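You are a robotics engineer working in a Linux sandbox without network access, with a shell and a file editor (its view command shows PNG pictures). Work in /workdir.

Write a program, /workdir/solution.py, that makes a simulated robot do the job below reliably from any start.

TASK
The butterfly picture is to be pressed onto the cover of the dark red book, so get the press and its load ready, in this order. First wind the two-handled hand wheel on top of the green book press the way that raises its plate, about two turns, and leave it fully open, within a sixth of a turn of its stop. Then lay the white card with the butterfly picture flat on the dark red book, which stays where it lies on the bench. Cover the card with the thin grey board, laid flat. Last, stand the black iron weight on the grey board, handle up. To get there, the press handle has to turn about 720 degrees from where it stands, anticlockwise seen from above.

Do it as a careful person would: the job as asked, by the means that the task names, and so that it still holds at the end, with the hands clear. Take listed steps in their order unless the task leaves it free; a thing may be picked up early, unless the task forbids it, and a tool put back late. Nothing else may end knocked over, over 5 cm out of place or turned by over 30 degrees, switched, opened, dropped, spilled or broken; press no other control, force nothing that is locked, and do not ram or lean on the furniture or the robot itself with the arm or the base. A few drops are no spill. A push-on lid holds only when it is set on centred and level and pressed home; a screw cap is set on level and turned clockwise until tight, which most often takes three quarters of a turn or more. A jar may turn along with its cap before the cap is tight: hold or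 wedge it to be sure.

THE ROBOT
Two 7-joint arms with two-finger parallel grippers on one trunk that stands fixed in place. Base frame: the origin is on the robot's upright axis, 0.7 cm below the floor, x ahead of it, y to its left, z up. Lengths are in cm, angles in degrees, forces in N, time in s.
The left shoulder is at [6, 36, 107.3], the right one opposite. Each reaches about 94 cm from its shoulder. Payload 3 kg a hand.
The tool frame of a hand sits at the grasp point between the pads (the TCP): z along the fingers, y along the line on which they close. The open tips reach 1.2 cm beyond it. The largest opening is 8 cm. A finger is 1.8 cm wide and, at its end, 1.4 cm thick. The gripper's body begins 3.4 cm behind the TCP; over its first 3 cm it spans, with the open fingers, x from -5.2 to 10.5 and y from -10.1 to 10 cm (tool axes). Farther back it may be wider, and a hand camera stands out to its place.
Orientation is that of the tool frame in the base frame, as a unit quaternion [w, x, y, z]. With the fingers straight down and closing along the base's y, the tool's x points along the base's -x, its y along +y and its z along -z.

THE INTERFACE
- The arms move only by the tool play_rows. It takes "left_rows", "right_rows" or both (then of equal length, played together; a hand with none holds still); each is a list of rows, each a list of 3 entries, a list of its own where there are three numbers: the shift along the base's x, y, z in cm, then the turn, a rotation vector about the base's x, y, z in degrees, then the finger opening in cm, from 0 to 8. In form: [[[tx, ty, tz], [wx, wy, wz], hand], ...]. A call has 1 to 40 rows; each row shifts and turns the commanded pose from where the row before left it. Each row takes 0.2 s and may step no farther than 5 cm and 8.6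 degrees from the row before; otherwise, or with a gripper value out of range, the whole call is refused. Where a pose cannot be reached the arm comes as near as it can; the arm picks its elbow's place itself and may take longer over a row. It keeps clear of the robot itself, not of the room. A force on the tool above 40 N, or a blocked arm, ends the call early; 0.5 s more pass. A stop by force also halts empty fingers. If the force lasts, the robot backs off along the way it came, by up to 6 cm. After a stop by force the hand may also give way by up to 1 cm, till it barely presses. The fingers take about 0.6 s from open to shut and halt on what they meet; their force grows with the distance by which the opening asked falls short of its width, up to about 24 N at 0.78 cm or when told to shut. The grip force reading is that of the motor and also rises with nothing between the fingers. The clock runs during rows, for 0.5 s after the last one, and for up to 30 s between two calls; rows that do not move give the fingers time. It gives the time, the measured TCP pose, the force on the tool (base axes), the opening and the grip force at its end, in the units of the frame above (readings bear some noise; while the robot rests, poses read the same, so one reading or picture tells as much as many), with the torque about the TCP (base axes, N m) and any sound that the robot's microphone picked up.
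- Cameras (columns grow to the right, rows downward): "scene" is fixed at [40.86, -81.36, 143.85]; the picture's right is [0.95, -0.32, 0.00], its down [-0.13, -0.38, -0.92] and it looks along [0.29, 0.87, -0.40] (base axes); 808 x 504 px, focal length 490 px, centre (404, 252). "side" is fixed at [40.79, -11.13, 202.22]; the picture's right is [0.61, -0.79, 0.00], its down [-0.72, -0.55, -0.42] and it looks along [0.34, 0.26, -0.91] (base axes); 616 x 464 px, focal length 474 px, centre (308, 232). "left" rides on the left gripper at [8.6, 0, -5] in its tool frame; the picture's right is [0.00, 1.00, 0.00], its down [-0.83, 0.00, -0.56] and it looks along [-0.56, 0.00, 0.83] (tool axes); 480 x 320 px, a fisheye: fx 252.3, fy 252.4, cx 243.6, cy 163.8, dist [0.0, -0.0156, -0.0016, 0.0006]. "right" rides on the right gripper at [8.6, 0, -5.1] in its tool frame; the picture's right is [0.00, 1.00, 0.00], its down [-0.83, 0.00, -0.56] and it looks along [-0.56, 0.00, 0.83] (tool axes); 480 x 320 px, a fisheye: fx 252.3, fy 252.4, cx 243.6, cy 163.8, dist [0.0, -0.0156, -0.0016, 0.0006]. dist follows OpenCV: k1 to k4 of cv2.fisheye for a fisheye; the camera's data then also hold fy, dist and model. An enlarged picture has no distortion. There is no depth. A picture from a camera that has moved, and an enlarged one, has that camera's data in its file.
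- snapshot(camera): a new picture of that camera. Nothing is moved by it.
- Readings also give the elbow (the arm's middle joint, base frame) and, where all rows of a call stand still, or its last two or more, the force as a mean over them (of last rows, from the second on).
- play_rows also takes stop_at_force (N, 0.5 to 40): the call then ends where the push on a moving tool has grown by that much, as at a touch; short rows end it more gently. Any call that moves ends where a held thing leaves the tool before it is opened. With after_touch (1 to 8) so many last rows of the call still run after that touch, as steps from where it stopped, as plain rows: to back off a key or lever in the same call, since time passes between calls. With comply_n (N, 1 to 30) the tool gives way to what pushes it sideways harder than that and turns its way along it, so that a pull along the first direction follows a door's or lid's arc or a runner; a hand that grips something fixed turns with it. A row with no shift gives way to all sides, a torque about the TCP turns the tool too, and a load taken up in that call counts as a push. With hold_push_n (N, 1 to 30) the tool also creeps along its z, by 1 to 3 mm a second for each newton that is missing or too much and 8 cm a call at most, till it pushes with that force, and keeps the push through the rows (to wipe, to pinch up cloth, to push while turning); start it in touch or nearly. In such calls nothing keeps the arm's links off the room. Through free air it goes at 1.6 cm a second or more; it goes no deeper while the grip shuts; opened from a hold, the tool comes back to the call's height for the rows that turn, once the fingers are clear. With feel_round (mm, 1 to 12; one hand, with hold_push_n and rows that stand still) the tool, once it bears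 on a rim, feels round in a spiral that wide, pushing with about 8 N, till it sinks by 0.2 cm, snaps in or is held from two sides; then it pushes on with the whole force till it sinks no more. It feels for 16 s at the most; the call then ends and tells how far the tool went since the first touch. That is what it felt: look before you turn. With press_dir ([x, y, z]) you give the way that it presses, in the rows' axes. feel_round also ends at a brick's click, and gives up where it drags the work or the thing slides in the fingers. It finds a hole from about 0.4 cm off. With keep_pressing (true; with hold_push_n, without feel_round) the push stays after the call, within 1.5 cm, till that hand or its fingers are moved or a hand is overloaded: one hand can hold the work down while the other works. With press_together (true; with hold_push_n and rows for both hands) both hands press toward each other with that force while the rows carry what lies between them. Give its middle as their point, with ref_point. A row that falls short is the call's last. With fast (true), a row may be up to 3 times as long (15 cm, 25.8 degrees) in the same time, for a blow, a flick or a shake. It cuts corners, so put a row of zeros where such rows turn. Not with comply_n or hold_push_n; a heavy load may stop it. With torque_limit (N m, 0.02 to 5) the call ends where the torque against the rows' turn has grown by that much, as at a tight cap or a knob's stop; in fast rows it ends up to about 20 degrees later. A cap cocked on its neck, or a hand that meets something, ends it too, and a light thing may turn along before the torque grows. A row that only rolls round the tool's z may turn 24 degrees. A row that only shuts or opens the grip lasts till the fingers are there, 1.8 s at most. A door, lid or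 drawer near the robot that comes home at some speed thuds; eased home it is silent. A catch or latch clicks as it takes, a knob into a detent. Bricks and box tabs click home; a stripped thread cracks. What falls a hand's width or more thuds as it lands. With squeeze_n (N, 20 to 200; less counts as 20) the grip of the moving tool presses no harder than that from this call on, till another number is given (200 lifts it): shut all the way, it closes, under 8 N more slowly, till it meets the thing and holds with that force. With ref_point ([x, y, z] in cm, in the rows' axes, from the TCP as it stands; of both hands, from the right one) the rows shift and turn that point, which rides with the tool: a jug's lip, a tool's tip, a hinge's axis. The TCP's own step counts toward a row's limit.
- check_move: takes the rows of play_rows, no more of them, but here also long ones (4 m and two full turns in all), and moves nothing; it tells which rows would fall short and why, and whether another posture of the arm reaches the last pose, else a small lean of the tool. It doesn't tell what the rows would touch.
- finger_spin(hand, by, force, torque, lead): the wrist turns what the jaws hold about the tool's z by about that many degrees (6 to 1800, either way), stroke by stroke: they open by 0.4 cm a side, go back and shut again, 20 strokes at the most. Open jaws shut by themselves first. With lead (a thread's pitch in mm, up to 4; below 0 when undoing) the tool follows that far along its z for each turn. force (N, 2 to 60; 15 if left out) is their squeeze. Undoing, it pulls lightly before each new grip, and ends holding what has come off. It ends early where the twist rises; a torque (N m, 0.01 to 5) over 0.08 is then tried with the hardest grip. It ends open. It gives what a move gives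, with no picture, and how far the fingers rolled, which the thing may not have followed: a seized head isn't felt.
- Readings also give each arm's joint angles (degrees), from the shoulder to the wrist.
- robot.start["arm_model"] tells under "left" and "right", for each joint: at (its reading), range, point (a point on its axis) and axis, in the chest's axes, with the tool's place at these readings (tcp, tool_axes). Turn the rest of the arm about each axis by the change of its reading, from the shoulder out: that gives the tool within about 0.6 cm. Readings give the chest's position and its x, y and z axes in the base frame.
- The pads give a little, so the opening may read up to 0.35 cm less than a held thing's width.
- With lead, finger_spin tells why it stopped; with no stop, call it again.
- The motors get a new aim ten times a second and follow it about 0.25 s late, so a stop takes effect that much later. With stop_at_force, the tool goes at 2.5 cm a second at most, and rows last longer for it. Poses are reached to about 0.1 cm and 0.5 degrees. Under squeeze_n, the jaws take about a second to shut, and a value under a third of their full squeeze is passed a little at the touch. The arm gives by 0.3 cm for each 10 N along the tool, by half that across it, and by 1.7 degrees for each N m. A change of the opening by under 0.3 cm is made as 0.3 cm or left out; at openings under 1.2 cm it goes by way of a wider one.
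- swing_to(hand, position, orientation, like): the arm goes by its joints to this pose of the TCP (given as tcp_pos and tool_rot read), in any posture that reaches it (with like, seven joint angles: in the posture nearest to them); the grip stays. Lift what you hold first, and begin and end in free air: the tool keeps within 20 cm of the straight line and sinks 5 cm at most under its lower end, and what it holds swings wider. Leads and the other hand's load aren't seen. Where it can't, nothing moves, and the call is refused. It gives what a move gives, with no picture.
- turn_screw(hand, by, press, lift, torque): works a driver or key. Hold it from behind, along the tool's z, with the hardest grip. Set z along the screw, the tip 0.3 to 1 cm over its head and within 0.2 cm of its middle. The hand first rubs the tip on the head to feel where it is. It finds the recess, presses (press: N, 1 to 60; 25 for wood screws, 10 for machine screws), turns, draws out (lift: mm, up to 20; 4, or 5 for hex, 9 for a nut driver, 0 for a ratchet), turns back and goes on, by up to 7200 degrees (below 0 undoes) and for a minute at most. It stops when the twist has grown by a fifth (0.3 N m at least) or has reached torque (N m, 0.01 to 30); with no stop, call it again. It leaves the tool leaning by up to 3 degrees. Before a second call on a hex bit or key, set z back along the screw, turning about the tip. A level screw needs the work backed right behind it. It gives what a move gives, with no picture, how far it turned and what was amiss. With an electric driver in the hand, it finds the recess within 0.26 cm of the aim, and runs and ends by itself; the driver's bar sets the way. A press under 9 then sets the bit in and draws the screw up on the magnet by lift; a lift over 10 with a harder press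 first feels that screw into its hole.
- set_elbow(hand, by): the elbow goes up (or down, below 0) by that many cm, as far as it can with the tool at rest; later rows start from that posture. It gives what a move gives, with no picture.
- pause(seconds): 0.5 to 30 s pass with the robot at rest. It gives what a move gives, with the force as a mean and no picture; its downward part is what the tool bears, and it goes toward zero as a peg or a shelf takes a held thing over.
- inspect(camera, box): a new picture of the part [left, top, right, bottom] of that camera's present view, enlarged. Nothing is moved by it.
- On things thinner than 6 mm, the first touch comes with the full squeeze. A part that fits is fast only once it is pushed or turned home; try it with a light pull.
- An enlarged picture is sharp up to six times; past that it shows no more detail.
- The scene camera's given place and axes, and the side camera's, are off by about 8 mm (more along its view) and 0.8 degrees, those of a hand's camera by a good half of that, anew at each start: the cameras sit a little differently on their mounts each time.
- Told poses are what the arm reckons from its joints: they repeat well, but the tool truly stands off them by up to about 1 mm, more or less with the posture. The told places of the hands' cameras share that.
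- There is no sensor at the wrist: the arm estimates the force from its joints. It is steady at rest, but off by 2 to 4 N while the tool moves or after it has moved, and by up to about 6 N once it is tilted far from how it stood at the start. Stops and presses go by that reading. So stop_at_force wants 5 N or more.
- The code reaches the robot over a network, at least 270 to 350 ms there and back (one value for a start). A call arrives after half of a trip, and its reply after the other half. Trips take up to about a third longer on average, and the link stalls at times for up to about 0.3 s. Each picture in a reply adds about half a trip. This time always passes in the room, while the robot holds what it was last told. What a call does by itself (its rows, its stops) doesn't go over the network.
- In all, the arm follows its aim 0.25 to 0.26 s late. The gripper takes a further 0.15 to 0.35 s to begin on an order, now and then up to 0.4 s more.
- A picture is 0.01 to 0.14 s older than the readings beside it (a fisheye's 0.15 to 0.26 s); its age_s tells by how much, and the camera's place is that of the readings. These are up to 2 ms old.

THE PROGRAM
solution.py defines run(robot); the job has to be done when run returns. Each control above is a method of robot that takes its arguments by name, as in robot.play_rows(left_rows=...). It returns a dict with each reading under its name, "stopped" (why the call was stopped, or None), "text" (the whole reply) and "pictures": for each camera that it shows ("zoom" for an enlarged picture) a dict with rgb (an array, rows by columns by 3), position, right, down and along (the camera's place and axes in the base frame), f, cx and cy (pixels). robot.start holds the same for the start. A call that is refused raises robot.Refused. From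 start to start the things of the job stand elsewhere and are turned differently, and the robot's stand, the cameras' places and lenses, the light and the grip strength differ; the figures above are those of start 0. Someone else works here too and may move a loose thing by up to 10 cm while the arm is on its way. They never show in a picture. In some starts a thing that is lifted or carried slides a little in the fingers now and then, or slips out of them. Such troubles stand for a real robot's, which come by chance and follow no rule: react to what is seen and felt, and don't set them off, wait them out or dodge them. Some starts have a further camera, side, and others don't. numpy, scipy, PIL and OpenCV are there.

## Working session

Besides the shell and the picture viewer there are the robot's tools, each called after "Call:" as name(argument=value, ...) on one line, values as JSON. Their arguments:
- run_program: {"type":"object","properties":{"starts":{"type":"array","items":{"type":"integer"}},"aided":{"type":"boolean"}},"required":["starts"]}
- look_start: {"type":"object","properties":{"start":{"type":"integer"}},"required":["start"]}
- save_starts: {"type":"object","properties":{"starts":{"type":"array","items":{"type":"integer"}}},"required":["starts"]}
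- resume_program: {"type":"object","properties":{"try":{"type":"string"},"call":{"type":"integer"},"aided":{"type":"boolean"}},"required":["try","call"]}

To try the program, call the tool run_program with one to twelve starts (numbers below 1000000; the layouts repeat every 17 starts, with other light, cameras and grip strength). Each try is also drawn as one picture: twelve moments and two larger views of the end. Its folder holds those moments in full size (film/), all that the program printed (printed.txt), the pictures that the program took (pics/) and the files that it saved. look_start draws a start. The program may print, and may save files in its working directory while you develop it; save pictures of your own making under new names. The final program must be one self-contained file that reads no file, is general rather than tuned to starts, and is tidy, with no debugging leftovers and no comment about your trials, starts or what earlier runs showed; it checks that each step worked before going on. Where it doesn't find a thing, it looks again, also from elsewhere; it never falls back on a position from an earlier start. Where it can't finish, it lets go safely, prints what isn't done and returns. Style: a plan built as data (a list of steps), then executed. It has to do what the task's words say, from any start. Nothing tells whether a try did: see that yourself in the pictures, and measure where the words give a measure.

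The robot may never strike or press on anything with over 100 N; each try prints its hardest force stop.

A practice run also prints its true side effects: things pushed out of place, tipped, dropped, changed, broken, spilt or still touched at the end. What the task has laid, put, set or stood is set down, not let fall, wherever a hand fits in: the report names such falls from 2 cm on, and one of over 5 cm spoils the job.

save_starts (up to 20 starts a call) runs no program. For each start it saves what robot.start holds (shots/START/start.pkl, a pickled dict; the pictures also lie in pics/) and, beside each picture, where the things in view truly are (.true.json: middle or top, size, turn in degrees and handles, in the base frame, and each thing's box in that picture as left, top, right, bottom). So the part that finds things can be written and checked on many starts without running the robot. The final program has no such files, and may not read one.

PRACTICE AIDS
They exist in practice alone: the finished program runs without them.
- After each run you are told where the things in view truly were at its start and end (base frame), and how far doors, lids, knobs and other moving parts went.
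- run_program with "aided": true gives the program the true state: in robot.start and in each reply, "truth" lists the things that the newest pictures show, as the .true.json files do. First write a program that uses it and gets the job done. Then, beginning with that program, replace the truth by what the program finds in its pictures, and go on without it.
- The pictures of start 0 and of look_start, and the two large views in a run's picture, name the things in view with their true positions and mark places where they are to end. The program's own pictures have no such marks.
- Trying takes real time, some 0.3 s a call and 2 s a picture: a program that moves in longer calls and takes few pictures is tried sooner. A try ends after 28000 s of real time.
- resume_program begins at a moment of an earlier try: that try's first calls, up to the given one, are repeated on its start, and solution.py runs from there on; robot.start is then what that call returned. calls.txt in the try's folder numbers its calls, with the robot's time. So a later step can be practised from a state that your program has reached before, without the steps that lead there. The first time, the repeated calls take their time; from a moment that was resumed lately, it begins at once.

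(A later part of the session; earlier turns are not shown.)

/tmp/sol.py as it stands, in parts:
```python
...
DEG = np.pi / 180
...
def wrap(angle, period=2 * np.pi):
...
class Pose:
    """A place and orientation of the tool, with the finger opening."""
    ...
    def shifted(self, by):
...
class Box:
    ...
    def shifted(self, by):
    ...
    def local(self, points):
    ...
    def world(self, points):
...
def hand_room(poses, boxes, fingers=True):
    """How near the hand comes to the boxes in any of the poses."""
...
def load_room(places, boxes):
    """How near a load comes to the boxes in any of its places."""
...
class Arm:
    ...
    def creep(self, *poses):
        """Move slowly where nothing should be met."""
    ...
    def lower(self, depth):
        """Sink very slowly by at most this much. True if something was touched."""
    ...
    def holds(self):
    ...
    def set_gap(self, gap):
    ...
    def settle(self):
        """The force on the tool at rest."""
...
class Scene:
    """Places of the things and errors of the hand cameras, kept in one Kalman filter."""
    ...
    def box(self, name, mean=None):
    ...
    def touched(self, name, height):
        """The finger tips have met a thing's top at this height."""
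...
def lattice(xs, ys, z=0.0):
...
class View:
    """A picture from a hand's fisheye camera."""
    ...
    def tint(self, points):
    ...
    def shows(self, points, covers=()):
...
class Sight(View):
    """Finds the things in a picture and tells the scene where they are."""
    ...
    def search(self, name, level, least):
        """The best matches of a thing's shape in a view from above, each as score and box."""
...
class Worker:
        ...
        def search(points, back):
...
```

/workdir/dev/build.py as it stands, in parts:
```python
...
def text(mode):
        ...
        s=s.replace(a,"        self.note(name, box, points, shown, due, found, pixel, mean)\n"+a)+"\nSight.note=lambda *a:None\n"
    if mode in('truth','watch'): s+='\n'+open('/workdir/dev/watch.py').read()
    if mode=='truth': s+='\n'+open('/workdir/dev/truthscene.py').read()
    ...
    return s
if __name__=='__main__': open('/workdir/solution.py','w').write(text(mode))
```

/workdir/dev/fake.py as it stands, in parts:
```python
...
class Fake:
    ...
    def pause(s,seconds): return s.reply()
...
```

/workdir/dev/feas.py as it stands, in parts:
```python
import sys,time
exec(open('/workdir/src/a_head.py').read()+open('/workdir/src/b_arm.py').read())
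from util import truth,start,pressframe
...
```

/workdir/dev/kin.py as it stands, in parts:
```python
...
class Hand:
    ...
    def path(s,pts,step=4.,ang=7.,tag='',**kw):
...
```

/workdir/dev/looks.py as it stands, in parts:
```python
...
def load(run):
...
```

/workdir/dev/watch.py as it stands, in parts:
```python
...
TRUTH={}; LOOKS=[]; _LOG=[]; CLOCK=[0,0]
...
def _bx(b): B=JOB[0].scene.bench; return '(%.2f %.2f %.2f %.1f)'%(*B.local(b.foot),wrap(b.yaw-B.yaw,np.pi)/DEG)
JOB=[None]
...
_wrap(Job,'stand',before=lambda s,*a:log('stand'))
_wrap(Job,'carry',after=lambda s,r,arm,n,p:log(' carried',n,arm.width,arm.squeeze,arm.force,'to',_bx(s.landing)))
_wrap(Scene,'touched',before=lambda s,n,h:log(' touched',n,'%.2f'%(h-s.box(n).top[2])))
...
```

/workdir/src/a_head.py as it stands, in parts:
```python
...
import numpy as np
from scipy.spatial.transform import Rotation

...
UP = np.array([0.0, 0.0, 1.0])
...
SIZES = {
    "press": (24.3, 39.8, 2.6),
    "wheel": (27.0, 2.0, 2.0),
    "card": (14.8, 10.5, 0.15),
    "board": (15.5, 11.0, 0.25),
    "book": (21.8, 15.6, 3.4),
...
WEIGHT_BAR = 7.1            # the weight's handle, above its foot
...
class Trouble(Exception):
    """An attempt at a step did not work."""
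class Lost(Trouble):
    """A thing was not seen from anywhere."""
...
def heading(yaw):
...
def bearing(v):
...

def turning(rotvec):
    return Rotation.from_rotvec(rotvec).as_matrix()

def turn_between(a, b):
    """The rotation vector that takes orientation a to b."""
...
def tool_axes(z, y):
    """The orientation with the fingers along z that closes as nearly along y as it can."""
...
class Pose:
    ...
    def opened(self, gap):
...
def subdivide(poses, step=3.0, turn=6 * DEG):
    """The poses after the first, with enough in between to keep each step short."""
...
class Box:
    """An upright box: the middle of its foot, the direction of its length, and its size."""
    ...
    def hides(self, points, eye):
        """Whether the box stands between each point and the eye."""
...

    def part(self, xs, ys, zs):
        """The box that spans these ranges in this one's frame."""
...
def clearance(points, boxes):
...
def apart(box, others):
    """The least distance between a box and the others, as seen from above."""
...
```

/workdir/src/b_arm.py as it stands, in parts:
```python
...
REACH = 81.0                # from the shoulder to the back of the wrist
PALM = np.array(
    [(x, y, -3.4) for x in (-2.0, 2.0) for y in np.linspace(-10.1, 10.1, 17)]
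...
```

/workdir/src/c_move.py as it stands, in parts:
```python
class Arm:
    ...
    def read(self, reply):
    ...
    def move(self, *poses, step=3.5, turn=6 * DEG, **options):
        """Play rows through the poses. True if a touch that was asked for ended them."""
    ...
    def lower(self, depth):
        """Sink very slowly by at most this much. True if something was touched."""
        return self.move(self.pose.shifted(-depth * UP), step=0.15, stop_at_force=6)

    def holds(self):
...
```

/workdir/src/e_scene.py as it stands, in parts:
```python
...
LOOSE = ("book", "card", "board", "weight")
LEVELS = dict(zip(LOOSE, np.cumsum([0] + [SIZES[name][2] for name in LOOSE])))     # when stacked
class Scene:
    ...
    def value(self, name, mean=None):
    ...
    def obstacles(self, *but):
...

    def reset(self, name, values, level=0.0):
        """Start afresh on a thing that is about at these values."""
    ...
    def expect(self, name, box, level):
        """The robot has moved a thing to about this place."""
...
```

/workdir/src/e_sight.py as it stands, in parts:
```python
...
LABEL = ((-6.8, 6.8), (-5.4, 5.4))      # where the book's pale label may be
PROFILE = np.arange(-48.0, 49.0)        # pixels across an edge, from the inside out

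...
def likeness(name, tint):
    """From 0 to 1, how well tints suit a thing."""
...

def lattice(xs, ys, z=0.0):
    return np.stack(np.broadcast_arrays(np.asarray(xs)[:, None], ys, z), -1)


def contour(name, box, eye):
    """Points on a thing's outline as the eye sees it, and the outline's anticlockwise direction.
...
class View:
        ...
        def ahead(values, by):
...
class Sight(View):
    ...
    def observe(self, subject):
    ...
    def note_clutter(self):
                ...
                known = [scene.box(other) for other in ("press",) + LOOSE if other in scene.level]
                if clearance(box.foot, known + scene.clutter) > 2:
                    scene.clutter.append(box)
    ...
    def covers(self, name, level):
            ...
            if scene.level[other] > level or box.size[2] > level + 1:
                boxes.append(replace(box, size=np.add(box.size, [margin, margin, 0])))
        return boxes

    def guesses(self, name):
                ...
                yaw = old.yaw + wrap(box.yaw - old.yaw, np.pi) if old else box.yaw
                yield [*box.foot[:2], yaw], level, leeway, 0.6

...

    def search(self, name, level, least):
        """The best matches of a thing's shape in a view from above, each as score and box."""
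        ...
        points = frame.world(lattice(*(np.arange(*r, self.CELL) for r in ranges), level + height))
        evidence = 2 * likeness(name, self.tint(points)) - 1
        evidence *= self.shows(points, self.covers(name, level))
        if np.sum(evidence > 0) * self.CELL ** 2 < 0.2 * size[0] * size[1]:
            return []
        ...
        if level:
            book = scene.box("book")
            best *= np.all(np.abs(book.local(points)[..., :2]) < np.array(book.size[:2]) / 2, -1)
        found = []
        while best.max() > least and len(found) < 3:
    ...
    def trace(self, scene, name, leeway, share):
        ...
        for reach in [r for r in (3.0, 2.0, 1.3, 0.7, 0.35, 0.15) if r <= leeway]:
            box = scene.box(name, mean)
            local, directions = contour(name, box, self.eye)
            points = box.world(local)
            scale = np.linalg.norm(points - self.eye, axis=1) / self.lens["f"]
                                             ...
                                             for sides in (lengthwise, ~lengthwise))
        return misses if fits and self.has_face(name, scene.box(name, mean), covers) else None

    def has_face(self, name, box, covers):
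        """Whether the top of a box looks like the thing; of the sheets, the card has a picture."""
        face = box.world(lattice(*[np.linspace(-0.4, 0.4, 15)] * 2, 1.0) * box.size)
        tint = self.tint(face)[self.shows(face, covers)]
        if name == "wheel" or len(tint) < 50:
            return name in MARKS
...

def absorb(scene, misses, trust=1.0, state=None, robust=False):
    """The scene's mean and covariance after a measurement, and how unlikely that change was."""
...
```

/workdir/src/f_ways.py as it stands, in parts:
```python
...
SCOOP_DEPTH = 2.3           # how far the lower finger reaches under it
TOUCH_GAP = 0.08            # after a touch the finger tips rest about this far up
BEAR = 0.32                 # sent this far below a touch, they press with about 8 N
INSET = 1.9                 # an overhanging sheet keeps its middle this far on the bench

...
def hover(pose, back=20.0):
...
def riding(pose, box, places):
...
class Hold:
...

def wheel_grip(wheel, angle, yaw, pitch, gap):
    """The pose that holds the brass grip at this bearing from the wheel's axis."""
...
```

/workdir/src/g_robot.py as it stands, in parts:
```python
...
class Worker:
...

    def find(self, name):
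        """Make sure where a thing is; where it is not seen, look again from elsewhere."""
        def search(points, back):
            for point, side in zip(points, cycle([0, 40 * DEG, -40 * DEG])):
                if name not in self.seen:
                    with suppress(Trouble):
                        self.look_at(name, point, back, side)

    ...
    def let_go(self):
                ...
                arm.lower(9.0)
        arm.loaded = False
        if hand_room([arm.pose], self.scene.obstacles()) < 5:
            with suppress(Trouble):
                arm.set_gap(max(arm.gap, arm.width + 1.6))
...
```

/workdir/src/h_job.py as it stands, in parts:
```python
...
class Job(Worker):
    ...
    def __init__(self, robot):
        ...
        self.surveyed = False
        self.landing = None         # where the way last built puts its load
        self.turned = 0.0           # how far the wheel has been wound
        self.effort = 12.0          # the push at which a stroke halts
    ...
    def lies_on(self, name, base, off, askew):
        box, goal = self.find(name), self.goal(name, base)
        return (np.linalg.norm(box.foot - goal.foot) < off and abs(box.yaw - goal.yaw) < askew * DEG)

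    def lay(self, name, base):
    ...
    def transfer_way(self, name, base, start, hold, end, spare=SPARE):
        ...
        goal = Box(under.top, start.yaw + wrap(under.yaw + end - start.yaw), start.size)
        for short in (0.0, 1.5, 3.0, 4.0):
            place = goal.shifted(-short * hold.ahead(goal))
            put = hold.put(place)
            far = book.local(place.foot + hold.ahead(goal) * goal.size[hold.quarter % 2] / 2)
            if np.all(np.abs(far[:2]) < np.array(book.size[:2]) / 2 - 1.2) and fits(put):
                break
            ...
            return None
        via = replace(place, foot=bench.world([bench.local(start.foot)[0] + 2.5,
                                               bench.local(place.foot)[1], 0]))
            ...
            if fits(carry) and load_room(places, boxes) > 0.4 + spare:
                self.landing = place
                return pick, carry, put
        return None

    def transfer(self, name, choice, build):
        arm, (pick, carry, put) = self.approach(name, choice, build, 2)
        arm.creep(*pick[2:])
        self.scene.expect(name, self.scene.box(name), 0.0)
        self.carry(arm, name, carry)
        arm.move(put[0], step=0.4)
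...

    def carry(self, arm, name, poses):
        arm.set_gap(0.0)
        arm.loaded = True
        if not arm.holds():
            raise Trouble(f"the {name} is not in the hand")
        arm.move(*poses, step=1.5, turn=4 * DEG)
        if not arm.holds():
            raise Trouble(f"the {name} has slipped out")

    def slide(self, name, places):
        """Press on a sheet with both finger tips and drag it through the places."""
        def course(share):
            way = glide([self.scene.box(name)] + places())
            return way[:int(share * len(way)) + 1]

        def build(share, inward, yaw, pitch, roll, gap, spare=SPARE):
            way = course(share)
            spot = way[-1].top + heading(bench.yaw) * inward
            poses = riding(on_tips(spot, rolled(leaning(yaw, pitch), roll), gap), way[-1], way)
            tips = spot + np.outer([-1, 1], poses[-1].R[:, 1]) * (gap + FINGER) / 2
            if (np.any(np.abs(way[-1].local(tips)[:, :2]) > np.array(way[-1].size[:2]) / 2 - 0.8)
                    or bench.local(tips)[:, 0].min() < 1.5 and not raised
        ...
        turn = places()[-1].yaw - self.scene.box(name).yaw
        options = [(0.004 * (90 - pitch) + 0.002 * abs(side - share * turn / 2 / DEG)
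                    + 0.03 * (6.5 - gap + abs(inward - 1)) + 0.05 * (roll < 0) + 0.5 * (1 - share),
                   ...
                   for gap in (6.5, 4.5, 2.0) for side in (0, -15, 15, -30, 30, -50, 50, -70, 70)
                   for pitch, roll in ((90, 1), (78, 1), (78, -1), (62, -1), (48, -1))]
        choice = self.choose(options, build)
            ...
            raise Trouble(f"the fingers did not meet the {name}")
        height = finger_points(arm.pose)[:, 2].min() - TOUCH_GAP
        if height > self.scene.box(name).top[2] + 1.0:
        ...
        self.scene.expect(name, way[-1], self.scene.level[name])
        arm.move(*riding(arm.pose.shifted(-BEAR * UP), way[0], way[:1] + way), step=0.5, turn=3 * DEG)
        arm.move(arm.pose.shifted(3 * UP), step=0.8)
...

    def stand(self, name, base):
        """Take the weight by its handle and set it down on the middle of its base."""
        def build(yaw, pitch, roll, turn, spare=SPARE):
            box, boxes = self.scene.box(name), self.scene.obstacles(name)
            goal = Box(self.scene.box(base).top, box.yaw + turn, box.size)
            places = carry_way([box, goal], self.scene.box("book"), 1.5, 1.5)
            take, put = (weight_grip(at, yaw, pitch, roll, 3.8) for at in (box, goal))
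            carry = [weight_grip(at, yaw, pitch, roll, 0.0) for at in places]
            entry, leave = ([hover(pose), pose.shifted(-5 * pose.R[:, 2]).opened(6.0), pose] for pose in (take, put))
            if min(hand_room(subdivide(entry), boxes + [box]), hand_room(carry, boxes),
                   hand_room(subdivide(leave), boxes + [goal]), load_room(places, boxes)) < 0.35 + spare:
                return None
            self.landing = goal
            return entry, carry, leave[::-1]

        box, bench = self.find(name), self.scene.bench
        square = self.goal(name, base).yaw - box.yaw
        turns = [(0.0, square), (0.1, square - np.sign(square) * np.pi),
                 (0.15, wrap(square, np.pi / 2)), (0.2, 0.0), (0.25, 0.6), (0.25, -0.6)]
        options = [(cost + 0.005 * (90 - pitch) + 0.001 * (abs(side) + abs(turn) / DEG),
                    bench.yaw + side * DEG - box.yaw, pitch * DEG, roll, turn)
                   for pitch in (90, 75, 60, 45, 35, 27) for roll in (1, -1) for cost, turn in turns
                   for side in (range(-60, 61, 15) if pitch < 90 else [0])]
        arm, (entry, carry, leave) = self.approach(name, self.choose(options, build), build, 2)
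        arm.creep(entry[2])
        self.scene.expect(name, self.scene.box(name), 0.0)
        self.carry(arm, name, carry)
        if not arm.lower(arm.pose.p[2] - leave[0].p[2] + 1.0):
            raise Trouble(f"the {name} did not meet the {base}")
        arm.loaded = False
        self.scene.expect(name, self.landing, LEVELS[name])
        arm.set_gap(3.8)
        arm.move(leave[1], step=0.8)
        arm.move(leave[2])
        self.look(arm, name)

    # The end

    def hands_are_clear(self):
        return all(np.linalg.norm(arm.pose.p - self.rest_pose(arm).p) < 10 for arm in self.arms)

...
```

View /workdir/pics/m.png

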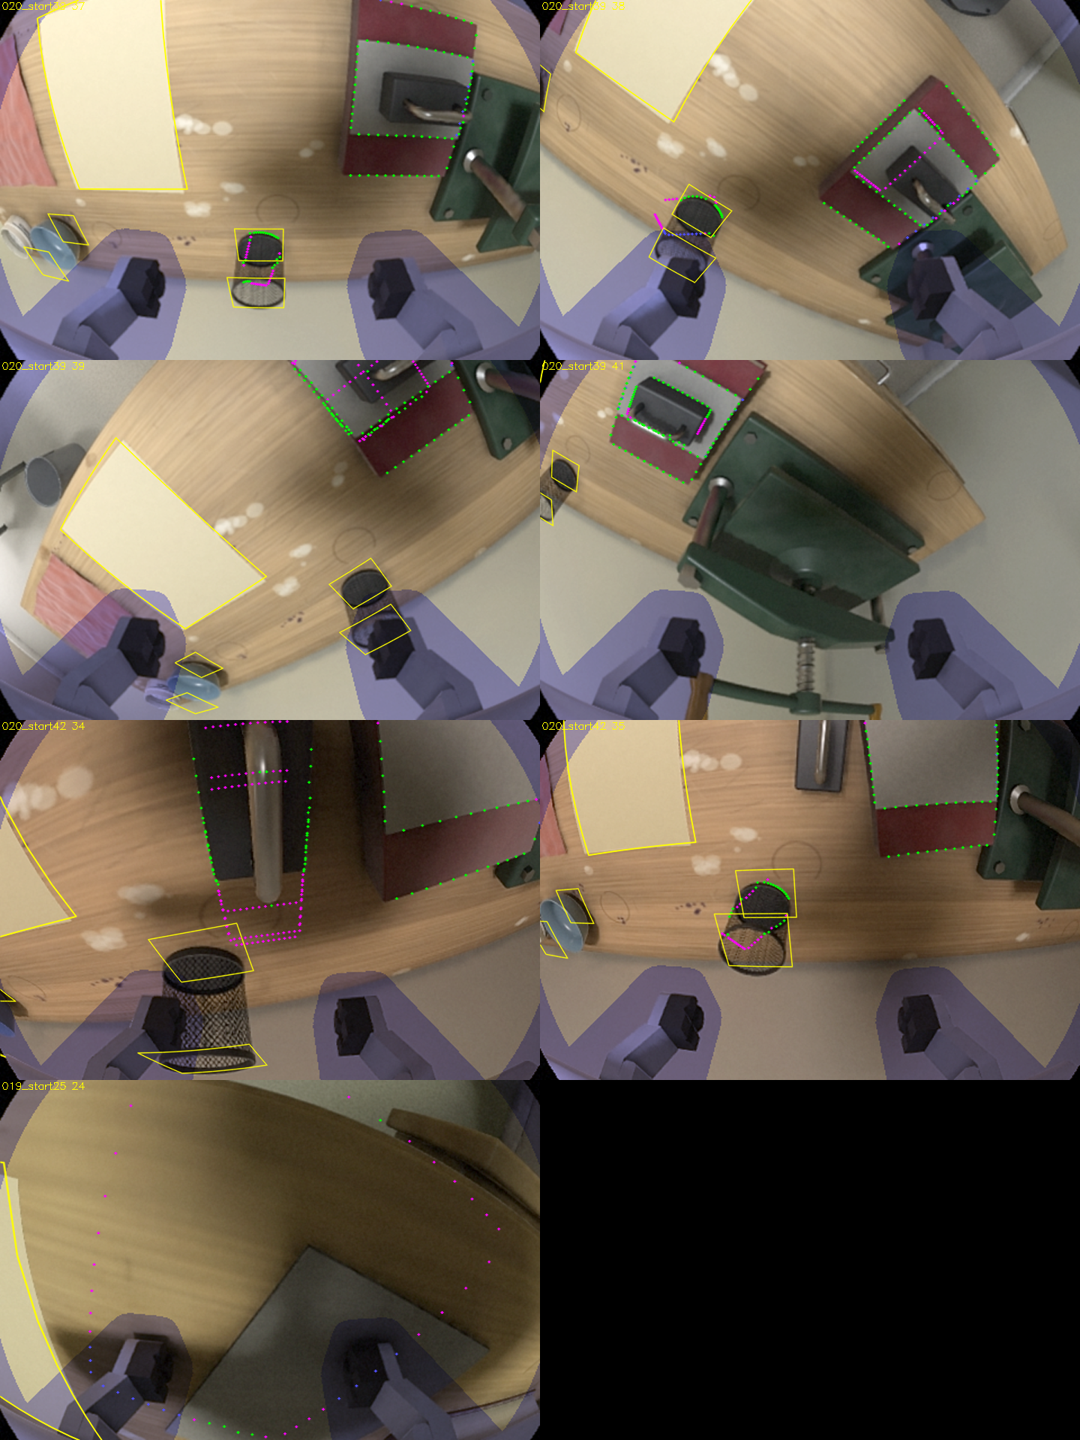

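```bash
cd /workdir && cat /tmp/fj.txt | tail -n +21 | awk '{print $1,$3,$9,$16,$17,$18,$19,$20,$21,$22,$23,$24,$25,$26}' | tr '\n' ';'; echo; cp -r src /tmp/src_bak1; python - <<'E'
def edit(f):
    global s,fn
    if fn: open(fn,'w').write(s)
    fn=f and 'src/'+f
    if fn: s=open(fn).read()
fn=None
def rep(a,b):
    global s
    assert s.count(a)==1,(a,s.count(a))
    s=s.replace(a,b)
edit('c_move.py')
rep('''        """Sink very slowly by at most this much. True if something was touched."""
        return self.move(self.pose.shifted(-depth * UP), step=0.15, stop_at_force=6)
''','''        """Sink slowly, by at most this much. True if the hand then bears on something."""
        goal = self.pose.shifted(-depth * UP)
        for _ in range(6):
            if not self.move(goal, step=0.15, stop_at_force=7):
                break
            touch = self.pose
            self.move(touch.shifted(-BEAR * UP), step=0.15)
            if touch.p[2] - self.pose.p[2] < BEAR / 2:
                return True
        return False
''')
edit('f_ways.py')
rep('''TOUCH_GAP = 0.08            # after a touch the finger tips rest about this far up
BEAR = 0.32                 # sent this far below a touch, they press with about 8 N
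''','')
edit('b_arm.py')
rep('''PALM = np.array(''','''BEAR = 0.32                 # sent this far below a touch, the hand presses with about 6 N
PALM = np.array(''')
edit('h_job.py')
rep(".min() - TOUCH_GAP",".min()")
rep("riding(arm.pose.shifted(-BEAR * UP), way[0], way[:1] + way)","riding(arm.pose, way[0], way)")
rep("((90, 1), (78, 1), (78, -1), (62, -1), (48, -1))","((86, 1), (78, 1), (78, -1), (62, -1), (48, -1))")
rep("0.004 * (90 - pitch) + 0.002 * abs(side - share","0.004 * (86 - pitch) + 0.002 * abs(side - share")
edit(None)
E
python - <<'E'
import json,glob
d=json.load(open(glob.glob('/workdir/shots/0/pics/*right.true.json')[0]))
d=d if isinstance(d,list) else d.get('things',d)
print([t for t in d if 'weight' in t['name']])
E
```

```text
3 634 2 0.65 ['Not done: cover the card with the board; stand the;4 11 4 0.72 []         ;5 11 4 0.64 []         ;6 13 4 0.47 []         ;7 46 5 -0.48 []         ;8 33 4 -0.16 []         ;9 16 4 0.43 []         ;10 18 4 0.41 []         ;11 14 4 0.61 []         ;12 16 5 0.4 []         ;13 18 4 0.48 []         ;14 27 5 0.0 []         ;15 24 5 0.02 []         ;16 19 4 0.32 []         ;0 11 4 0.73 []         ;1 15 4 0.46 []         ;2 17 3 0.22 []         ;3 24 4 0.18 []         ;4 16 4 -0.08 []         ;5 11 4 0.58 []         ;6 11 4 0.58 []         ;7 35 4 -0.2 []         ;8 27 4 -0.16 []         ;9 13 4 0.45 []         ;10 19 4 0.35 []         ;11 11 4 0.7 []         ;12 11 4 0.4 []         ;13 15 4 0.26 []         ;14 37 5 0.0 []         ;15 19 4 0.39 []         ;16 17 4 0.4 []         ;
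[{'name': 'iron weight', 'centre': [80.7, -24.8, 86.5], 'size': [10.0, 5.0, 7.7], 'yaw': -134.0, 'tilt': 0, 'foot_top_z': [82.7, 90.3], 'box': [215, 165, 251, 199]}]
```

```bash
cd /workdir && grep -v "choose look_at" /tmp/f/log_2_3.txt | tail -8 | cut -c1-250; grep -h "'-0\.[0-9]*'" /tmp/f/log_[23]_*.txt | cut -c1-160
```

```text
[229 t425 c590]  choose transfer_way None
[229 t425 c590] transfer board
[229 t425 c590] TROUBLE lay neither arm can get there
[231 t426 c613]  choose transfer_way None
[231 t426 c613] transfer board
[231 t426 c613] TROUBLE lay neither arm can get there
[235 t434 c613] TRUE card[ 0.23 -0.    3.4 ]-90/None board[-22.89   3.59  -3.4 ]81/None weight[ -7.08 -13.08   0.  ]8/None wheel 0
[235 t434 c613] end
[164 t349 c671]  choose transfer_way ('-0.31', 'left', 'swing 70', '(1.90 -12.01 0.00 45.0) Hold(q0 a2.5 s0 r1) 3.14')
[182 t382 c684]  choose transfer_way ('-0.48', 'left', 'swing 81', 'None Hold(q0 a2.5 s-15 r1) 4.71')
[2 t0 c692]  choose look_at ('-0.16', 'right', 'swing 165', '0.82 0.79 -1')
[214 t459 c83]  choose stand ('-0.08', 'right', 'swing 100', '1.23 1.05 1 -0.07')
[164 t349 c129]  choose transfer_way ('-0.20', 'left', 'swing 82', '(1.90 -12.66 0.00 45.0) Hold(q0 a2.5 s0 r1) 3.14')
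[2 t0 c140]  choose look_at ('-0.16', 'right', 'swing 165', '0.82 0.79 -1')
```

```bash
cd /workdir && grep -v "choose look_at" /tmp/f/log_2_3.txt | grep -A6 -m1 -B7 "transfer_way None" | cut -c1-250
```

```text
[81 t168 c47]  choose wind ('0.77', 'left', 'swing 56', '1.92 -0.10 0.63')
[84 t172 c47]  look left board(13.39 -51.97 0.00 -8.5) book(17.07 -29.06 0.00 0.4) card(5.32 1.32 0.00 -88.7) weight(22.33 -40.08 0.00 -0.5) wheel(25.00 0.00 30.50 -90.0)now 360 turned 360
[112 t235 c47] stroke turned 540 effort 12 [] 31:[0 0 0]2.4 31:[0 0 0]2.4 31:[0 0 0]2.4 31:[0 0 0]2.4 31:[0 0 0]2.4 25:[0 0 0]2.4
[112 t235 c48]  choose wind ('0.65', 'left', 'swing 113', '1.75 -0.10 0.35')
[116 t242 c48]  look left board(13.39 -51.97 0.00 -8.5) book(17.07 -29.06 0.00 0.4) card(5.32 1.32 0.00 -88.7) weight(22.33 -40.08 0.00 -0.5) wheel(25.00 0.00 31.00 -90.0)now 180 turned 540
[148 t312 c48] stroke turned 720 effort 12 [719.67] 31:[0 0 0]2.4 31:[0 0 0]2.4 31:[0 0 0]2.4 31:[0 0 0]2.4 31:[0 0 0]2.4 25:[0 0 0]2.4 -0:[0 0 0]2.4
[150 t315 c48]  look left board(13.39 -51.97 0.00 -8.5) book(17.07 -29.06 0.00 0.4) card(5.32 1.32 0.00 -88.7) weight(22.33 -40.08 0.00 -0.5) wheel(25.00 0.00 31.50 89.8)now 0 turned 720
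[150 t315 c48]  choose transfer_way None
[150 t315 c51]  choose transfer_way ('0.75', 'right', '', '(1.90 1.32 0.00 -88.7) Hold(q3 a0.1 s0 r-1) 4.71')
[150 t315 c51] slide card (5.32 1.32 0.00 -88.7) -> (1.90 1.32 0.00 -88.7)
[150 t315 c51]  choose slide ('0.97', 'left', '', '1.00 0.00 -0.11 1.57 1 6.50')
[152 t316 c51]  look left board(13.39 -51.97 0.00 -8.5) book(17.07 -29.06 0.00 0.4) card(5.32 1.32 0.00 -88.7) weight(22.33 -40.08 0.00 -0.5) wheel(25.00 0.00 31.50 89.8)now 0 turned 720
[155 t322 c51]  look left board(13.39 -51.97 0.00 -8.5) book(17.07 -29.06 0.00 0.4) card(5.32 1.32 0.00 -88.7) weight(22.33 -40.08 0.00 -0.5) wheel(25.00 0.00 31.50 89.8)now 0 turned 720
[155 t322 c51]  touched card -0.08
```

```bash
cd /workdir/dev && export OMP_NUM_THREADS=1 && cat > stat1.py <<'E'
import sys; sys.argv=['x']
from see import *
import glob
rows=[]
for run in sorted(glob.glob('/workdir/runs/0[12][08]_*'))[:]:
    run=run.split('/')[-1]
    try: L=load(run)
    except Exception: continue
    l=L[-1]
    if 'state' not in l: continue
    sc=Scene(); 
    for k in L[:2]: View(sc,types.SimpleNamespace(name=k['name'],pose=Pose(k['pose'][0],k['pose'][1],8),width=8),k['pic'])
    sc.mean,sc.cov,sc.level=l['state']
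    if not sc.level.get('weight'): continue
    v=Sight(sc,types.SimpleNamespace(name=l['name'],pose=Pose(l['pose'][0],l['pose'][1],8),width=l['pose'][2]),l['pic'])
    w,b=sc.box('weight'),sc.box('board'); g=lattice(*[np.linspace(-0.45, 0.45, 25)] * 2, 1.0)
    tw=v.tint(w.world(g*w.size)).reshape(-1,3); pb=b.world(g*b.size); tb=v.tint(pb)[v.shows(pb,[w])]
    m=v.search('weight',3.8,0.2)
    print(run,np.percentile(tw[:,0],[10,50,75]),np.percentile(tb[:,0],[10,50,90]),[('%.2f'%s,w.local(x.foot)[:2].round(1),round(wrap(x.yaw-w.yaw,np.pi)/DEG)) for s,x in m[:1]])
E
python stat1.py
```

```text
018_start10 [-1.49 -0.77 -0.46] [-0.85 -0.13  0.35] [('0.69', array([-4.3, -0.2]), -85)]
018_start11 [-0.93 -0.63 -0.49] [-0.15  0.11  0.22] [('0.79', array([-0.1, -0.4]), 0)]
018_start14 [-1.12 -0.65 -0.36] [-0.88  0.02  0.16] [('0.64', array([-3.1,  1.9]), -89)]
018_start15 [-1.38 -0.94 -0.73] [-0.55 -0.15  0.12] [('0.61', array([-4.7, -0.7]), -86)]
018_start16 [-1.51 -0.94 -0.73] [-1.   -0.4   0.12] [('0.73', array([5.4, 0.8]), -90)]
018_start18 [-1.54 -0.82 -0.74] [-0.54 -0.1   0.08] [('0.64', array([-1.4, -0.8]), -6)]
018_start24 [-2.18 -1.84 -1.49] [-1.36 -0.99 -0.4 ] [('0.72', array([-5.7, -0.9]), -89)]
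018_start25 [-1.42 -0.68 -0.59] [-0.62 -0.06  0.05] [('0.56', array([1.6, 0.7]), -13)]
018_start5 [-1.29 -0.46 -0.34] [-0.97 -0.05  0.1 ] [('0.59', array([-1.4, -0.4]), -6)]
018_start6 [-0.81 -0.51 -0.38] [-0.05  0.15  0.26] [('0.74', array([0.3, 0.2]), 5)]
020_start20 [-0.93 -0.24 -0.09] [-0.96  0.08  0.24] [('0.61', array([-1.6,  1.2]), 2)]
020_start29 [-2.01 -1.71 -1.37] [-1.38 -0.9  -0.21] [('0.63', array([-5.2,  0.3]), 84)]
020_start34 [-2.12 -1.81 -1.49] [-1.47 -0.78 -0.27] [('0.66', array([-6.6,  0.3]), -85)]
020_start35 [-1.67 -0.94 -0.8 ] [-0.39 -0.17  0.04] [('0.67', array([-4.8, -1. ]), -84)]
020_start36 [-0.95 -0.51 -0.38] [-0.53  0.08  0.2 ] [('0.78', array([-0.1,  0.1]), 3)]
020_start41 [-2.17 -1.85 -1.49] [-1.27 -0.84 -0.52] [('0.73', array([-5.8, -0.3]), -89)]
020_start42 [-1.57 -0.7  -0.6 ] [-0.66 -0.08  0.03] [('0.57', array([-2. , -0.3]), -29)]
020_start43 [-1.41 -0.96 -0.86] [-0.13  0.01  0.1 ] [('0.66', array([-1.7,  0.2]), -6)]
020_start44 [-1.45 -0.76 -0.6 ] [-0.83 -0.24  0.15] [('0.71', array([5.8, 0.1]), 90)]
020_start47 [-1.05 -0.78 -0.61] [-0.4  -0.14 -0.  ] [('0.72', array([-5. ,  0.5]), -88)]
020_start48 [-1.4  -0.87 -0.58] [-1.09 -0.26 -0.12] [('0.71', array([5.2, 0.8]), -90)]
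```

```bash
cd /workdir && cat > dev/ed.py <<'E'
fn=None
def edit(f):
    global s,fn
    if fn: open(fn,'w').write(s)
    fn=f and '/workdir/'+(f if '/' in f else 'src/'+f)
    if fn: s=open(fn).read()
def rep(a,b):
    global s
    assert s.count(a)==1,(a,s.count(a))
    s=s.replace(a,b)
def between(a,b,new):
    global s
    assert s.count(a)==1,(a,s.count(a))
    i=s.index(a); j=s.index(b,i)
    s=s[:i]+new+s[j:]
E
cd dev && python - <<'E'
from ed import *
edit('a_head.py')
rep('''    def part(self, xs, ys, zs):''','''    def face(self):
        """Points all over the middle of the top face."""
        return self.world(lattice(*[np.linspace(-0.4, 0.4, 15)] * 2, 1.0) * self.size)

    def spans(self, points, rim=0.0):
        """Whether the points lie within the outline, seen from above, and not on its rim."""
        return np.all(np.abs(self.local(points)[..., :2]) < np.array(self.size[:2]) / 2 - rim, -1)

    def part(self, xs, ys, zs):''')
rep('''def turning(rotvec):''','''def lattice(xs, ys, z=0.0):
    return np.stack(np.broadcast_arrays(np.asarray(xs)[:, None], ys, z), -1)


def turning(rotvec):''')
edit('e_sight.py')
between('def lattice(','def contour(','')
rep('''        evidence = 2 * likeness(name, self.tint(points)) - 1
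        evidence *= self.shows(points, self.covers(name, level))
''','''        evidence = self.evidence(name, points, level)
''')
rep('''    def search(self, name, level, least):''','''    def evidence(self, name, points, level):
        """From -1 to 1, whether the picture shows the thing at the points; 0 where it can't."""
        tint = self.tint(points)
        if name == "weight" and self.scene.level.get("board"):      # there only darkness tells
            board = self.scene.box("board")
            under = board.hides(3 * points - 2 * self.eye, self.eye)
            tint[under, 0] -= np.percentile(self.tint(board.face())[..., 0], 80) - 0.3
        return (2 * likeness(name, tint) - 1) * self.shows(points, self.covers(name, level))

    def search(self, name, level, least):''')
rep('''            book = scene.box("book")
            best *= np.all(np.abs(book.local(points)[..., :2]) < np.array(book.size[:2]) / 2, -1)
''','''            best *= scene.box("book").spans(points)
''')
rep('''        face = box.world(lattice(*[np.linspace(-0.4, 0.4, 15)] * 2, 1.0) * box.size)
        tint = self.tint(face)[self.shows(face, covers)]
''','''        tint = self.tint(box.face())[self.shows(box.face(), covers)]
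''')
rep('''                boxes.append(replace(box, size=np.add(box.size, [margin, margin, 0])))
        return boxes
''','''                boxes.append(replace(box, size=np.add(box.size, [margin, margin, 0])))
        return boxes + [box for box in scene.clutter if box.size[2] > 1]
''')
rep('''                if clearance(box.foot, known + scene.clutter) > 2:''','''                if "weight" in scene.level and clearance(box.foot, known + scene.clutter) > 2:''')
rep('''                yield [*box.foot[:2], yaw], level, leeway, 0.6''','''                yield [*box.foot[:2], yaw], level, leeway, 0.7 if name == "weight" else 0.6''')
edit('h_job.py')
rep('''            far = book.local(place.foot + hold.ahead(goal) * goal.size[hold.quarter % 2] / 2)
            if np.all(np.abs(far[:2]) < np.array(book.size[:2]) / 2 - 1.2) and fits(put):''','''            far = place.foot + hold.ahead(goal) * goal.size[hold.quarter % 2] / 2
            if book.spans(far, 1.2) and fits(put):''')
rep('''(np.any(np.abs(way[-1].local(tips)[:, :2]) > np.array(way[-1].size[:2]) / 2 - 0.8)''','''(not way[-1].spans(tips, 0.8).all()''')
edit(None)
E
export OMP_NUM_THREADS=1; python stat1.py | awk -F'[' '{print $1,$4,$5}'
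```

```text
018_start10  ('0.68', array( -4.3, -0.7]), -90)]
018_start11  ('0.83', array( -0.1, -0.4]), 0)]
018_start14  ('0.76', array( 0.4, 1.4]), -9)]
018_start15  ('0.64', array( 0.3, 0.3]), -6)]
018_start16  ('0.71', array( 4.4, 1.4]), 80)]
018_start18  ('0.72', array( -1.3, -0.3]), 4)]
018_start24  ('0.74', array( -0.2, -1.3]), -4)]
018_start25  ('0.67', array( -1. ,  0.1]), 2)]
018_start5  ('0.68', array(  1.1, -0.9]), -1)]
018_start6  ('0.76', array( 0.3, 0.2]), 5)]
020_start20  ('0.65', array( -1.1,  1.3]), 7)]
020_start29  ('0.65', array( -1.2,  1.7]), 29)]
020_start34  ('0.66', array( -1.1,  1.8]), 25)]
020_start35  ('0.79', array( 0.2, 0.2]), -4)]
020_start36  ('0.72', array( -0.1,  0.6]), 8)]
020_start41  ('0.54', array( -0.3, -0.8]), -14)]
020_start42  ('0.70', array( -1.3,  0.6]), -4)]
020_start43  ('0.74', array( -1.7,  0.2]), 4)]
020_start44  ('0.63', array(  3.7, -0.7]), -30)]
020_start47  ('0.72', array( -1. ,  0.1]), -3)]
020_start48  ('0.77', array( 0.7, 1.3]), 0)]
```

```bash
cd /workdir/dev && python - <<'E'
from ed import *
edit('e_sight.py')
rep('''def absorb(''','''def fit_weight(scene, sights, near):
    """Foot and axes of a weight that may lie anyhow near a point, from its silhouettes."""
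    def placed(values):
        axes = Rotation.from_euler("ZYX", values[2:]).as_matrix().T
        middle = near + np.append(values[:2], 0)
        floor = book.foot[2] + LEVELS["weight"] * book.spans(middle)
        foot = middle - axes[2] * size[2] / 2
        return np.append(foot[:2], floor - (shape @ axes)[:, 2].min()), axes

    def misfit(values):
        foot, axes = placed(values)
        points, total = foot + shape @ axes, 0.0
        for sight, evidence in zip(sights, maps):
            rays = points - sight.eye
            shadow = sight.eye + rays * (near - sight.eye)[2] / rays[:, 2:]
            cells = np.round((shadow - plane[0, 0])[:, 1::-1] / cell * 16).astype(np.int32)
            mask = np.zeros(evidence.shape, np.uint8)
            cv2.fillConvexPoly(mask, cv2.convexHull(cells[:8]), 1, shift=4)
            cv2.polylines(mask, [cells[8:]], False, 1, int(1 / cell), shift=4)
            total -= evidence[mask > 0].sum()
        return total

    book, size, cell = scene.box("book"), SIZES["weight"], 0.25
    shape = np.concatenate([np.array(list(product((-0.5, 0.5), (-0.5, 0.5), (0, 1)))) * size, HANDLE])
    plane = near + lattice(*[np.arange(-22, 22, cell)] * 2)
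    maps = [sight.evidence("weight", plane, LEVELS["weight"]) for sight in sights]
    limits = np.outer([10, 10, 180 * DEG, 70 * DEG, 90 * DEG], [-1, 1])
    best = differential_evolution(misfit, limits, "rand1bin", 200, 12, recombination=0.9, seed=0,
                                  polish=False)
    if -best.fun * cell ** 2 < 0.5 * size[0] * size[1] * len(sights):
        raise Lost("the weight is not to be seen")
    return placed(best.x)


def absorb(''')
rep('''PROFILE = ''','''HANDLE = [(-3.4, 0, 3.4), (-3.4, 0, WEIGHT_BAR), (3.4, 0, WEIGHT_BAR), (3.4, 0, 3.4)]
PROFILE = ''')
rep('''        return misses if fits and self.has_face(name, scene.box(name, mean), covers) else None
''','''        box = scene.box(name, mean)
        return misses if fits and scene.allows(name, box) and self.has_face(name, box, covers) else None
''')
edit('a_head.py')
rep("from scipy.spatial","from scipy.optimize import differential_evolution\nfrom scipy.spatial")
edit('e_scene.py')
rep('''    def reset(self''','''    def allows(self, name, box):
        """Whether a thing can lie flat in this place: well on the book, or beside it."""
        if name not in LOOSE[1:] or "book" not in self.level:
            return True
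        book = self.box("book")
        return book.spans(box.foot) if self.level[name] else apart(box, [book]) > -0.6

    def reset(self''')
edit('h_job.py')
rep('''        self.landing = None         # where the way last built puts its load
''','')
rep('''        box, goal = self.find(name), self.goal(name, base)
        return (np.linalg.norm(box.foot - goal.foot) < off and abs(box.yaw - goal.yaw) < askew * DEG)
''','''        if not self.locate(name):
            return False
        box, goal = self.scene.box(name), self.goal(name, base)
        return np.linalg.norm(box.foot - goal.foot) < off and abs(box.yaw - goal.yaw) < askew * DEG
''')
between('''        for short in (0.0, 1.5, 3.0, 4.0):''','''        via = replace(place''','''        for aside, short in product((0.0, 1.5, -1.5), (0.0, 1.5, 3.0, 4.0)):
            place = goal.shifted(aside * np.cross(UP, hold.ahead(goal)) - short * hold.ahead(goal))
            far = place.foot + hold.ahead(goal) * goal.size[hold.quarter % 2] / 2
            if (book.spans(far, 1.2) and load_room([place.shifted(UP)], boxes) > 0.4 + spare
                    and fits(hold.put(place))):
                break
        else:
            return None
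''')
rep('''                self.landing = place
                return pick, carry, put
''','''                return pick, carry, hold.put(place)
''')
rep('''        arm.creep(*pick[2:])
        self.scene.expect(name, self.scene.box(name), 0.0)
''','''        arm.creep(*pick[2:])
''')
rep('''        arm.loaded = False
        self.scene.expect(name, self.landing, LEVELS[name])
        arm.move(*put''','''        arm.loaded = False
        arm.move(*put''')
between('''    def carry(self''','''    def slide(''','''    def carry(self, arm, name, poses):
        """Shut the hand on a thing and carry it. It is then expected below the hand."""
        box, start = self.scene.box(name), arm.pose
        arm.set_gap(0.0)
        arm.loaded = True
        if not arm.holds():
            raise Trouble(f"the {name} is not in the hand")
        try:
            arm.move(*poses, step=1.5, turn=4 * DEG)
        finally:
            turn = turn_between(start.R, arm.pose.R)[2]
            foot = arm.pose.p + turning(turn * UP) @ (box.foot - start.p)
            self.scene.expect(name, Box(foot, box.yaw + turn, box.size),
                              LEVELS[name] * self.scene.box("book").spans(foot))
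        if not arm.holds():
            raise Trouble(f"the {name} has slipped out")

''')
between('''    def stand(self''','''    # The end''','''    def stand(self, name, base):
        """Take the weight by its handle and set it down on the middle of its base."""
        def build(yaw, pitch, roll, turn, spare=SPARE):
            box, boxes = self.scene.box(name), self.scene.obstacles(name)
            goal = Box(self.scene.box(base).top, box.yaw + turn, box.size)
            places = carry_way([box, goal], self.scene.box("book"), 1.5, 1.4)
            entry, leave = (weight_entry(weight_grip(at, yaw, pitch, roll, 3.8)) for at in (box, goal))
            carry = [weight_grip(at, yaw, pitch, roll, 0.0) for at in places]
            room = min(hand_room(subdivide(entry), boxes + [box]), hand_room(carry, boxes),
                       hand_room(subdivide(leave), boxes + [goal]), load_room(places, boxes))
            return room > 0.35 + spare and (entry, carry, leave[::-1])

        if name not in self.scene.level:
            return self.set_upright(name)
        box, bench = self.find(name), self.scene.bench
        square = self.goal(name, base).yaw - box.yaw
        turns = [(0.0, square), (0.1, square - np.sign(square) * np.pi),
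                 (0.15, wrap(square, np.pi / 2)), (0.2, 0.0), (0.25, 0.6), (0.25, -0.6)]
        options = [(cost + 0.005 * (90 - pitch) + 0.001 * (abs(side) + abs(turn) / DEG),
                    bench.yaw + side * DEG - box.yaw, pitch * DEG, roll, turn)
                   for pitch in (90, 75, 60, 45, 35, 27) for roll in (1, -1) for cost, turn in turns
                   for side in (range(-60, 61, 15) if pitch < 90 else [0])]
        return self.shift(name, *self.approach(name, self.choose(options, build), build, 2))

    def set_upright(self, name):
        """Take a toppled weight by its handle, let it hang, and stand it on the bench."""
        def build(place, lean, tip, roll):
            z = turning(bar * lean) @ turning(axes[1] * tip) @ -axes[2]
            take = Pose(handle - 0.2 * z, tool_axes(z, roll * np.cross(z, bar)), 3.0)
            entry, leave = weight_entry(take), weight_entry(weight_grip(place, 0, np.pi / 2 + tip, roll, 7.0))
            carry = [Pose(np.append(at.p[:2], bench.foot[2] + WEIGHT_BAR + 2.3), turned.R, 0.0)
                     for at, turned in ((take, take), (leave[-1], take), (leave[-1], leave[-1]))]
            return hand_room(subdivide(entry + carry + leave[::-1]), boxes) > 0.2 and (entry, carry, leave[::-1])

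        bench, boxes = self.scene.bench, self.scene.obstacles()
        near = np.append(self.scene.value(name)[:2], bench.foot[2] + 3)
        sights = [self.look_at(name, near, 20, side * DEG) for side in (-60, 60, 0)]
        foot, axes = fit_weight(self.scene, sights, near)
        bar, handle = axes[0], foot + axes[2] * WEIGHT_BAR
        box = Box(np.append(handle[:2], bench.foot[2]), bearing(bar), SIZES[name])
        self.scene.expect(name, box, LEVELS[name] * self.scene.box("book").spans(foot))
        if axes[2, 2] > np.cos(12 * DEG):
            return None
        rolled_by = np.arctan2(axes[1, 2], axes[2, 2])
        lean = -np.clip(rolled_by, -72 * DEG, 72 * DEG) * (1.0 if abs(rolled_by) > 60 * DEG else 0.5)
        places = [(away, box.shifted(away * heading(bench.yaw + k * np.pi / 4)))
                  for away in (3, 6, 10, 14) for k in range(8)]
        options = [(0.02 * np.linalg.norm(place.foot - foot) + 0.005 * abs(tip), place, lean, tip * DEG, roll)
                   for away, place in places if self.is_free(place)
                   for tip in (0, -20, 20, -40, 40) for roll in (1, -1)]
        choice = self.choose(options, build, but=[name])
        arm, stretches = self.go(choice), build(*choice.option)
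        arm.move(stretches[0][1], step=2.5)
        return self.shift(name, arm, stretches)

    def is_free(self, place):
        """Whether there is room for the weight in this place on the bench."""
        bench = self.scene.bench
        low = [box for box in self.scene.obstacles("bench", "weight") if abs(box.foot[2] - bench.foot[2]) < 0.5]
        return apart(place, low) > 2.5 and 7 < bench.local(place.foot)[0] < 40

    def shift(self, name, arm, stretches):
        """Pinch the weight's handle from just above it, carry it and set it down."""
        entry, carry, leave = stretches
        arm.creep(entry[2])
        self.carry(arm, name, carry)
        if not arm.lower(arm.pose.p[2] - leave[0].p[2] + 1.0):
            raise Trouble(f"the {name} has found nothing to stand on")
        arm.loaded = False
        arm.set_gap(leave[0].gap)
        arm.move(leave[1], step=0.8)
        arm.move(leave[2])
        self.look(arm, name)

''')
edit('f_ways.py')
rep('''def wheel_grip(''','''def weight_entry(grip):
    return [hover(grip), grip.shifted(-5 * grip.R[:, 2]).opened(min(grip.gap + 2, 8.0)), grip]


def wheel_grip(''')
edit('g_robot.py')
rep('''    def find(self, name):
        """Make sure where a thing is; where it is not seen, look again from elsewhere."""''','''    def locate(self, name):
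        """Make sure where a thing is, looking from elsewhere if need be. True if it is seen."""''')
rep('''        if name not in self.seen:
            raise Lost(f"the {name} is not to be seen")
''','''        return name in self.seen

    def find(self, name):
        if not self.locate(name):
            raise Lost(f"the {name} is not to be seen")
''')
edit('dev/watch.py')
rep(",'to',_bx(s.landing))",",'to',_bx(s.scene.box(n)))")
rep("_F=[]\n","""_fw=fit_weight
def fit_weight(*a):
    f,ax=_fw(*a); t=TRUTH.get('weight'); B=JOB[0].scene.bench
    log(' fit',B.local(f+ax[2]*3.82),'tilt %.0f'%np.degrees(np.arccos(ax[2,2])),'euler',Rotation.from_matrix(B.axes@ax.T).as_euler('ZYX',degrees=True),t and ('true',B.local(np.array(t['centre'])),t['tilt'],t['yaw']-B.yaw/DEG),len(LOOKS)); return f,ax
_F=[]
""")
edit(None)
E
cat > drop.py <<'E'
# python drop.py RUN : builds a solution that, resumed before the weight is taken, lets it go at the book's edge
import sys,pickle; run=sys.argv[1]; offs=sys.argv[2]; sys.argv=['x']
from build import text
import re
log=open('/workdir/runs/%s/log.txt'%run).read(); call=int(re.search(r'\[(\d+) t\d+ c\d+\] stand',log)[1]); print('resume at',call)
open('/workdir/solution.py','w').write(text('watch')+'''
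def _run(robot):
    import sys; sys.path.insert(0,'/workdir/dev'); import util,types; from looks import load
    S=robot.start; S0=util.start(%d%%17); [S.setdefault(k,S0[k]) for k in S0]
    job=Job(types.SimpleNamespace(start=S0)); job.robot=robot; rep=robot.pause(seconds=0.5)
    for a in job.arms: a.robot=robot; a.read(rep)
    sc=job.scene
    for i,l in enumerate(load(%r)):
        if l['call']>%d: break
        if i<8 or l['call']==%d:
            sc.mean,sc.cov,sc.level=l['state']; v=Sight(sc,types.SimpleNamespace(name=l['name'],pose=Pose(l['pose'][0],l['pose'][1],8),width=l['pose'][2]),l['pic']); job.seen=v.observe(l['subject']); 2<=i<8 and v.note_clutter()
    job.active=job.arms[l['name']=='right']
    for off in %s:
        old=Arm.move
        def move(s,*poses,**k):
            if not(s.loaded and k.get('step')==1.5): return old(s,*poses,**k)
            Arm.move=old; way=subdivide(poses,0.2); book=sc.box('book')
            n=next(i for i,p in enumerate(way) if book.spans(p.p,-off))
            old(s,*way[:n:5],way[n],**k); s.set_gap(5.0); s.settle(); raise Trouble('test drop')
        Arm.move=move
        try: job.find('weight'); job.stand('weight','board')
        except Trouble: job.let_go()
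        Arm.move=old
        for k in range(3):
            if job.locate('weight'): break
            try: job.set_upright('weight')
            except Trouble as e: log('TROUBLE',e); job.let_go()
        log('AFTER',TRUTH['weight']['tilt'])
    print(carry_out(job,plan(job)[4]))
'''%(int(run.split('start')[1]),run,call,call,offs))
E
python drop.py 020_start39 "[1.5]"
```

```text
resume at 224
```

Call:
resume_program(try="020_start39", call=224, aided=true)

```text
start 39: the program crashed; ended at 660 s after 60 calls; force stops 0; side effects: none; picture: runs/023_start39/film.png
truly, at the start (base frame, cm): press handle middle [82.6, 16.3, 108.9], turned to 720.0 degrees (shut 0.0, open 2340.0); mounted butterfly drawing middle [62.7, 18.7, 81.6], turned 96.0 degrees; red book middle [72.0, -12.6, 83.2], turned 85.0 degrees; cover board middle [57.8, -29.8, 81.7], turned 173.0 degrees; iron weight middle [72.1, -35.8, 85.4], turned -133.0 degrees
truly, at the end (base frame, cm): press handle middle [82.6, 16.3, 110.9], turned to 0.0 degrees (shut 0.0, open 2340.0); mounted butterfly drawing middle [70.9, -10.5, 85.0], turned 91.0 degrees; red book middle [72.0, -12.6, 83.2], turned 85.0 degrees; cover board middle [70.5, -10.4, 85.2], turned -177.0 degrees; iron weight middle [70.7, -23.7, 87.4], turned -94.0 degrees; pen pot middle [98.2, -33.9, 86.4], turned 85.0 degrees; endpaper middle [69.5, -52.8, 81.5], its own corners [[82.9, -65.0, 81.5], [85.5, -44.2, 81.5], [56.0, -40.5, 81.5], [53.4, -61.4, 81.5]], 100% lying open; press platen middle [82.6, 16.3, 91.9], slid to 0.0 (shut 0.0, open 6.5); left bench drawer middle [74.0, 5.3, 69.0], slid to 2.76 (shut 0.0, open 32.0)
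truly, parts that move: press handle turns from 0 (shut) to 2340 (open) degrees: 720 at the start, 0 to 720.2 on the way, 0 at the end; press platen slides from 0 (shut) to 65 (open) mm: 20 at the start, 0 to 20 on the way, 0 at the end; left bench drawer slides from 0 (shut) to 320 (open) mm: 27.6 at the start, 27.6 to 27.6 on the way, 27.6 at the end; right bench drawer slides from 0 (shut) to 320 (open) mm: 0 at the start, 0 to 0 on the way, 0 at the end
 pose is now the measured one
Traceback (most recent call last):
  File "solution.py", line 1723, in run
    try: _run(Spy(robot))
         ~~~~^^^^^^^^^^^^
  File "solution.py", line 1755, in _run
    print(carry_out(job,plan(job)[4]))
          ~~~~~~~~~^^^^^^^^^^^^^^^^^^
  File "solution.py", line 1621, in carry_out
    step.act()
    ~~~~~~~~^^
  File "solution.py", line 1670, in new
    try: r=old(self,*a,**k)
           ~~~^^^^^^^^^^^^^
  File "solution.py", line 1670, in new
    try: r=old(self,*a,**k)
           ~~~^^^^^^^^^^^^^
  File "solution.py", line 1520, in stand
    return self.set_upright(name)
           ~~~~~~~~~~~~~~~~^^^^^^
  File "solution.py", line 1544, in set_upright
    foot, axes = fit_weight(self.scene, sights, near)
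                 ~~~~~~~~~~^^^^^^^^^^^^^^^^^^^^^^^^^^
  File "solution.py", line 1715, in fit_weight
    f,ax=_fw(*a); t=TRUTH.get('weight'); B=JOB[0].scene.bench
         ~~~^^^^
  File "solution.py", line 897, in fit_weight
    best = differential_evolution(misfit, limits, "rand1bin", 200, 12, recombination=0.9, seed=0,
ValueError: Please select a valid mutation strategy
```

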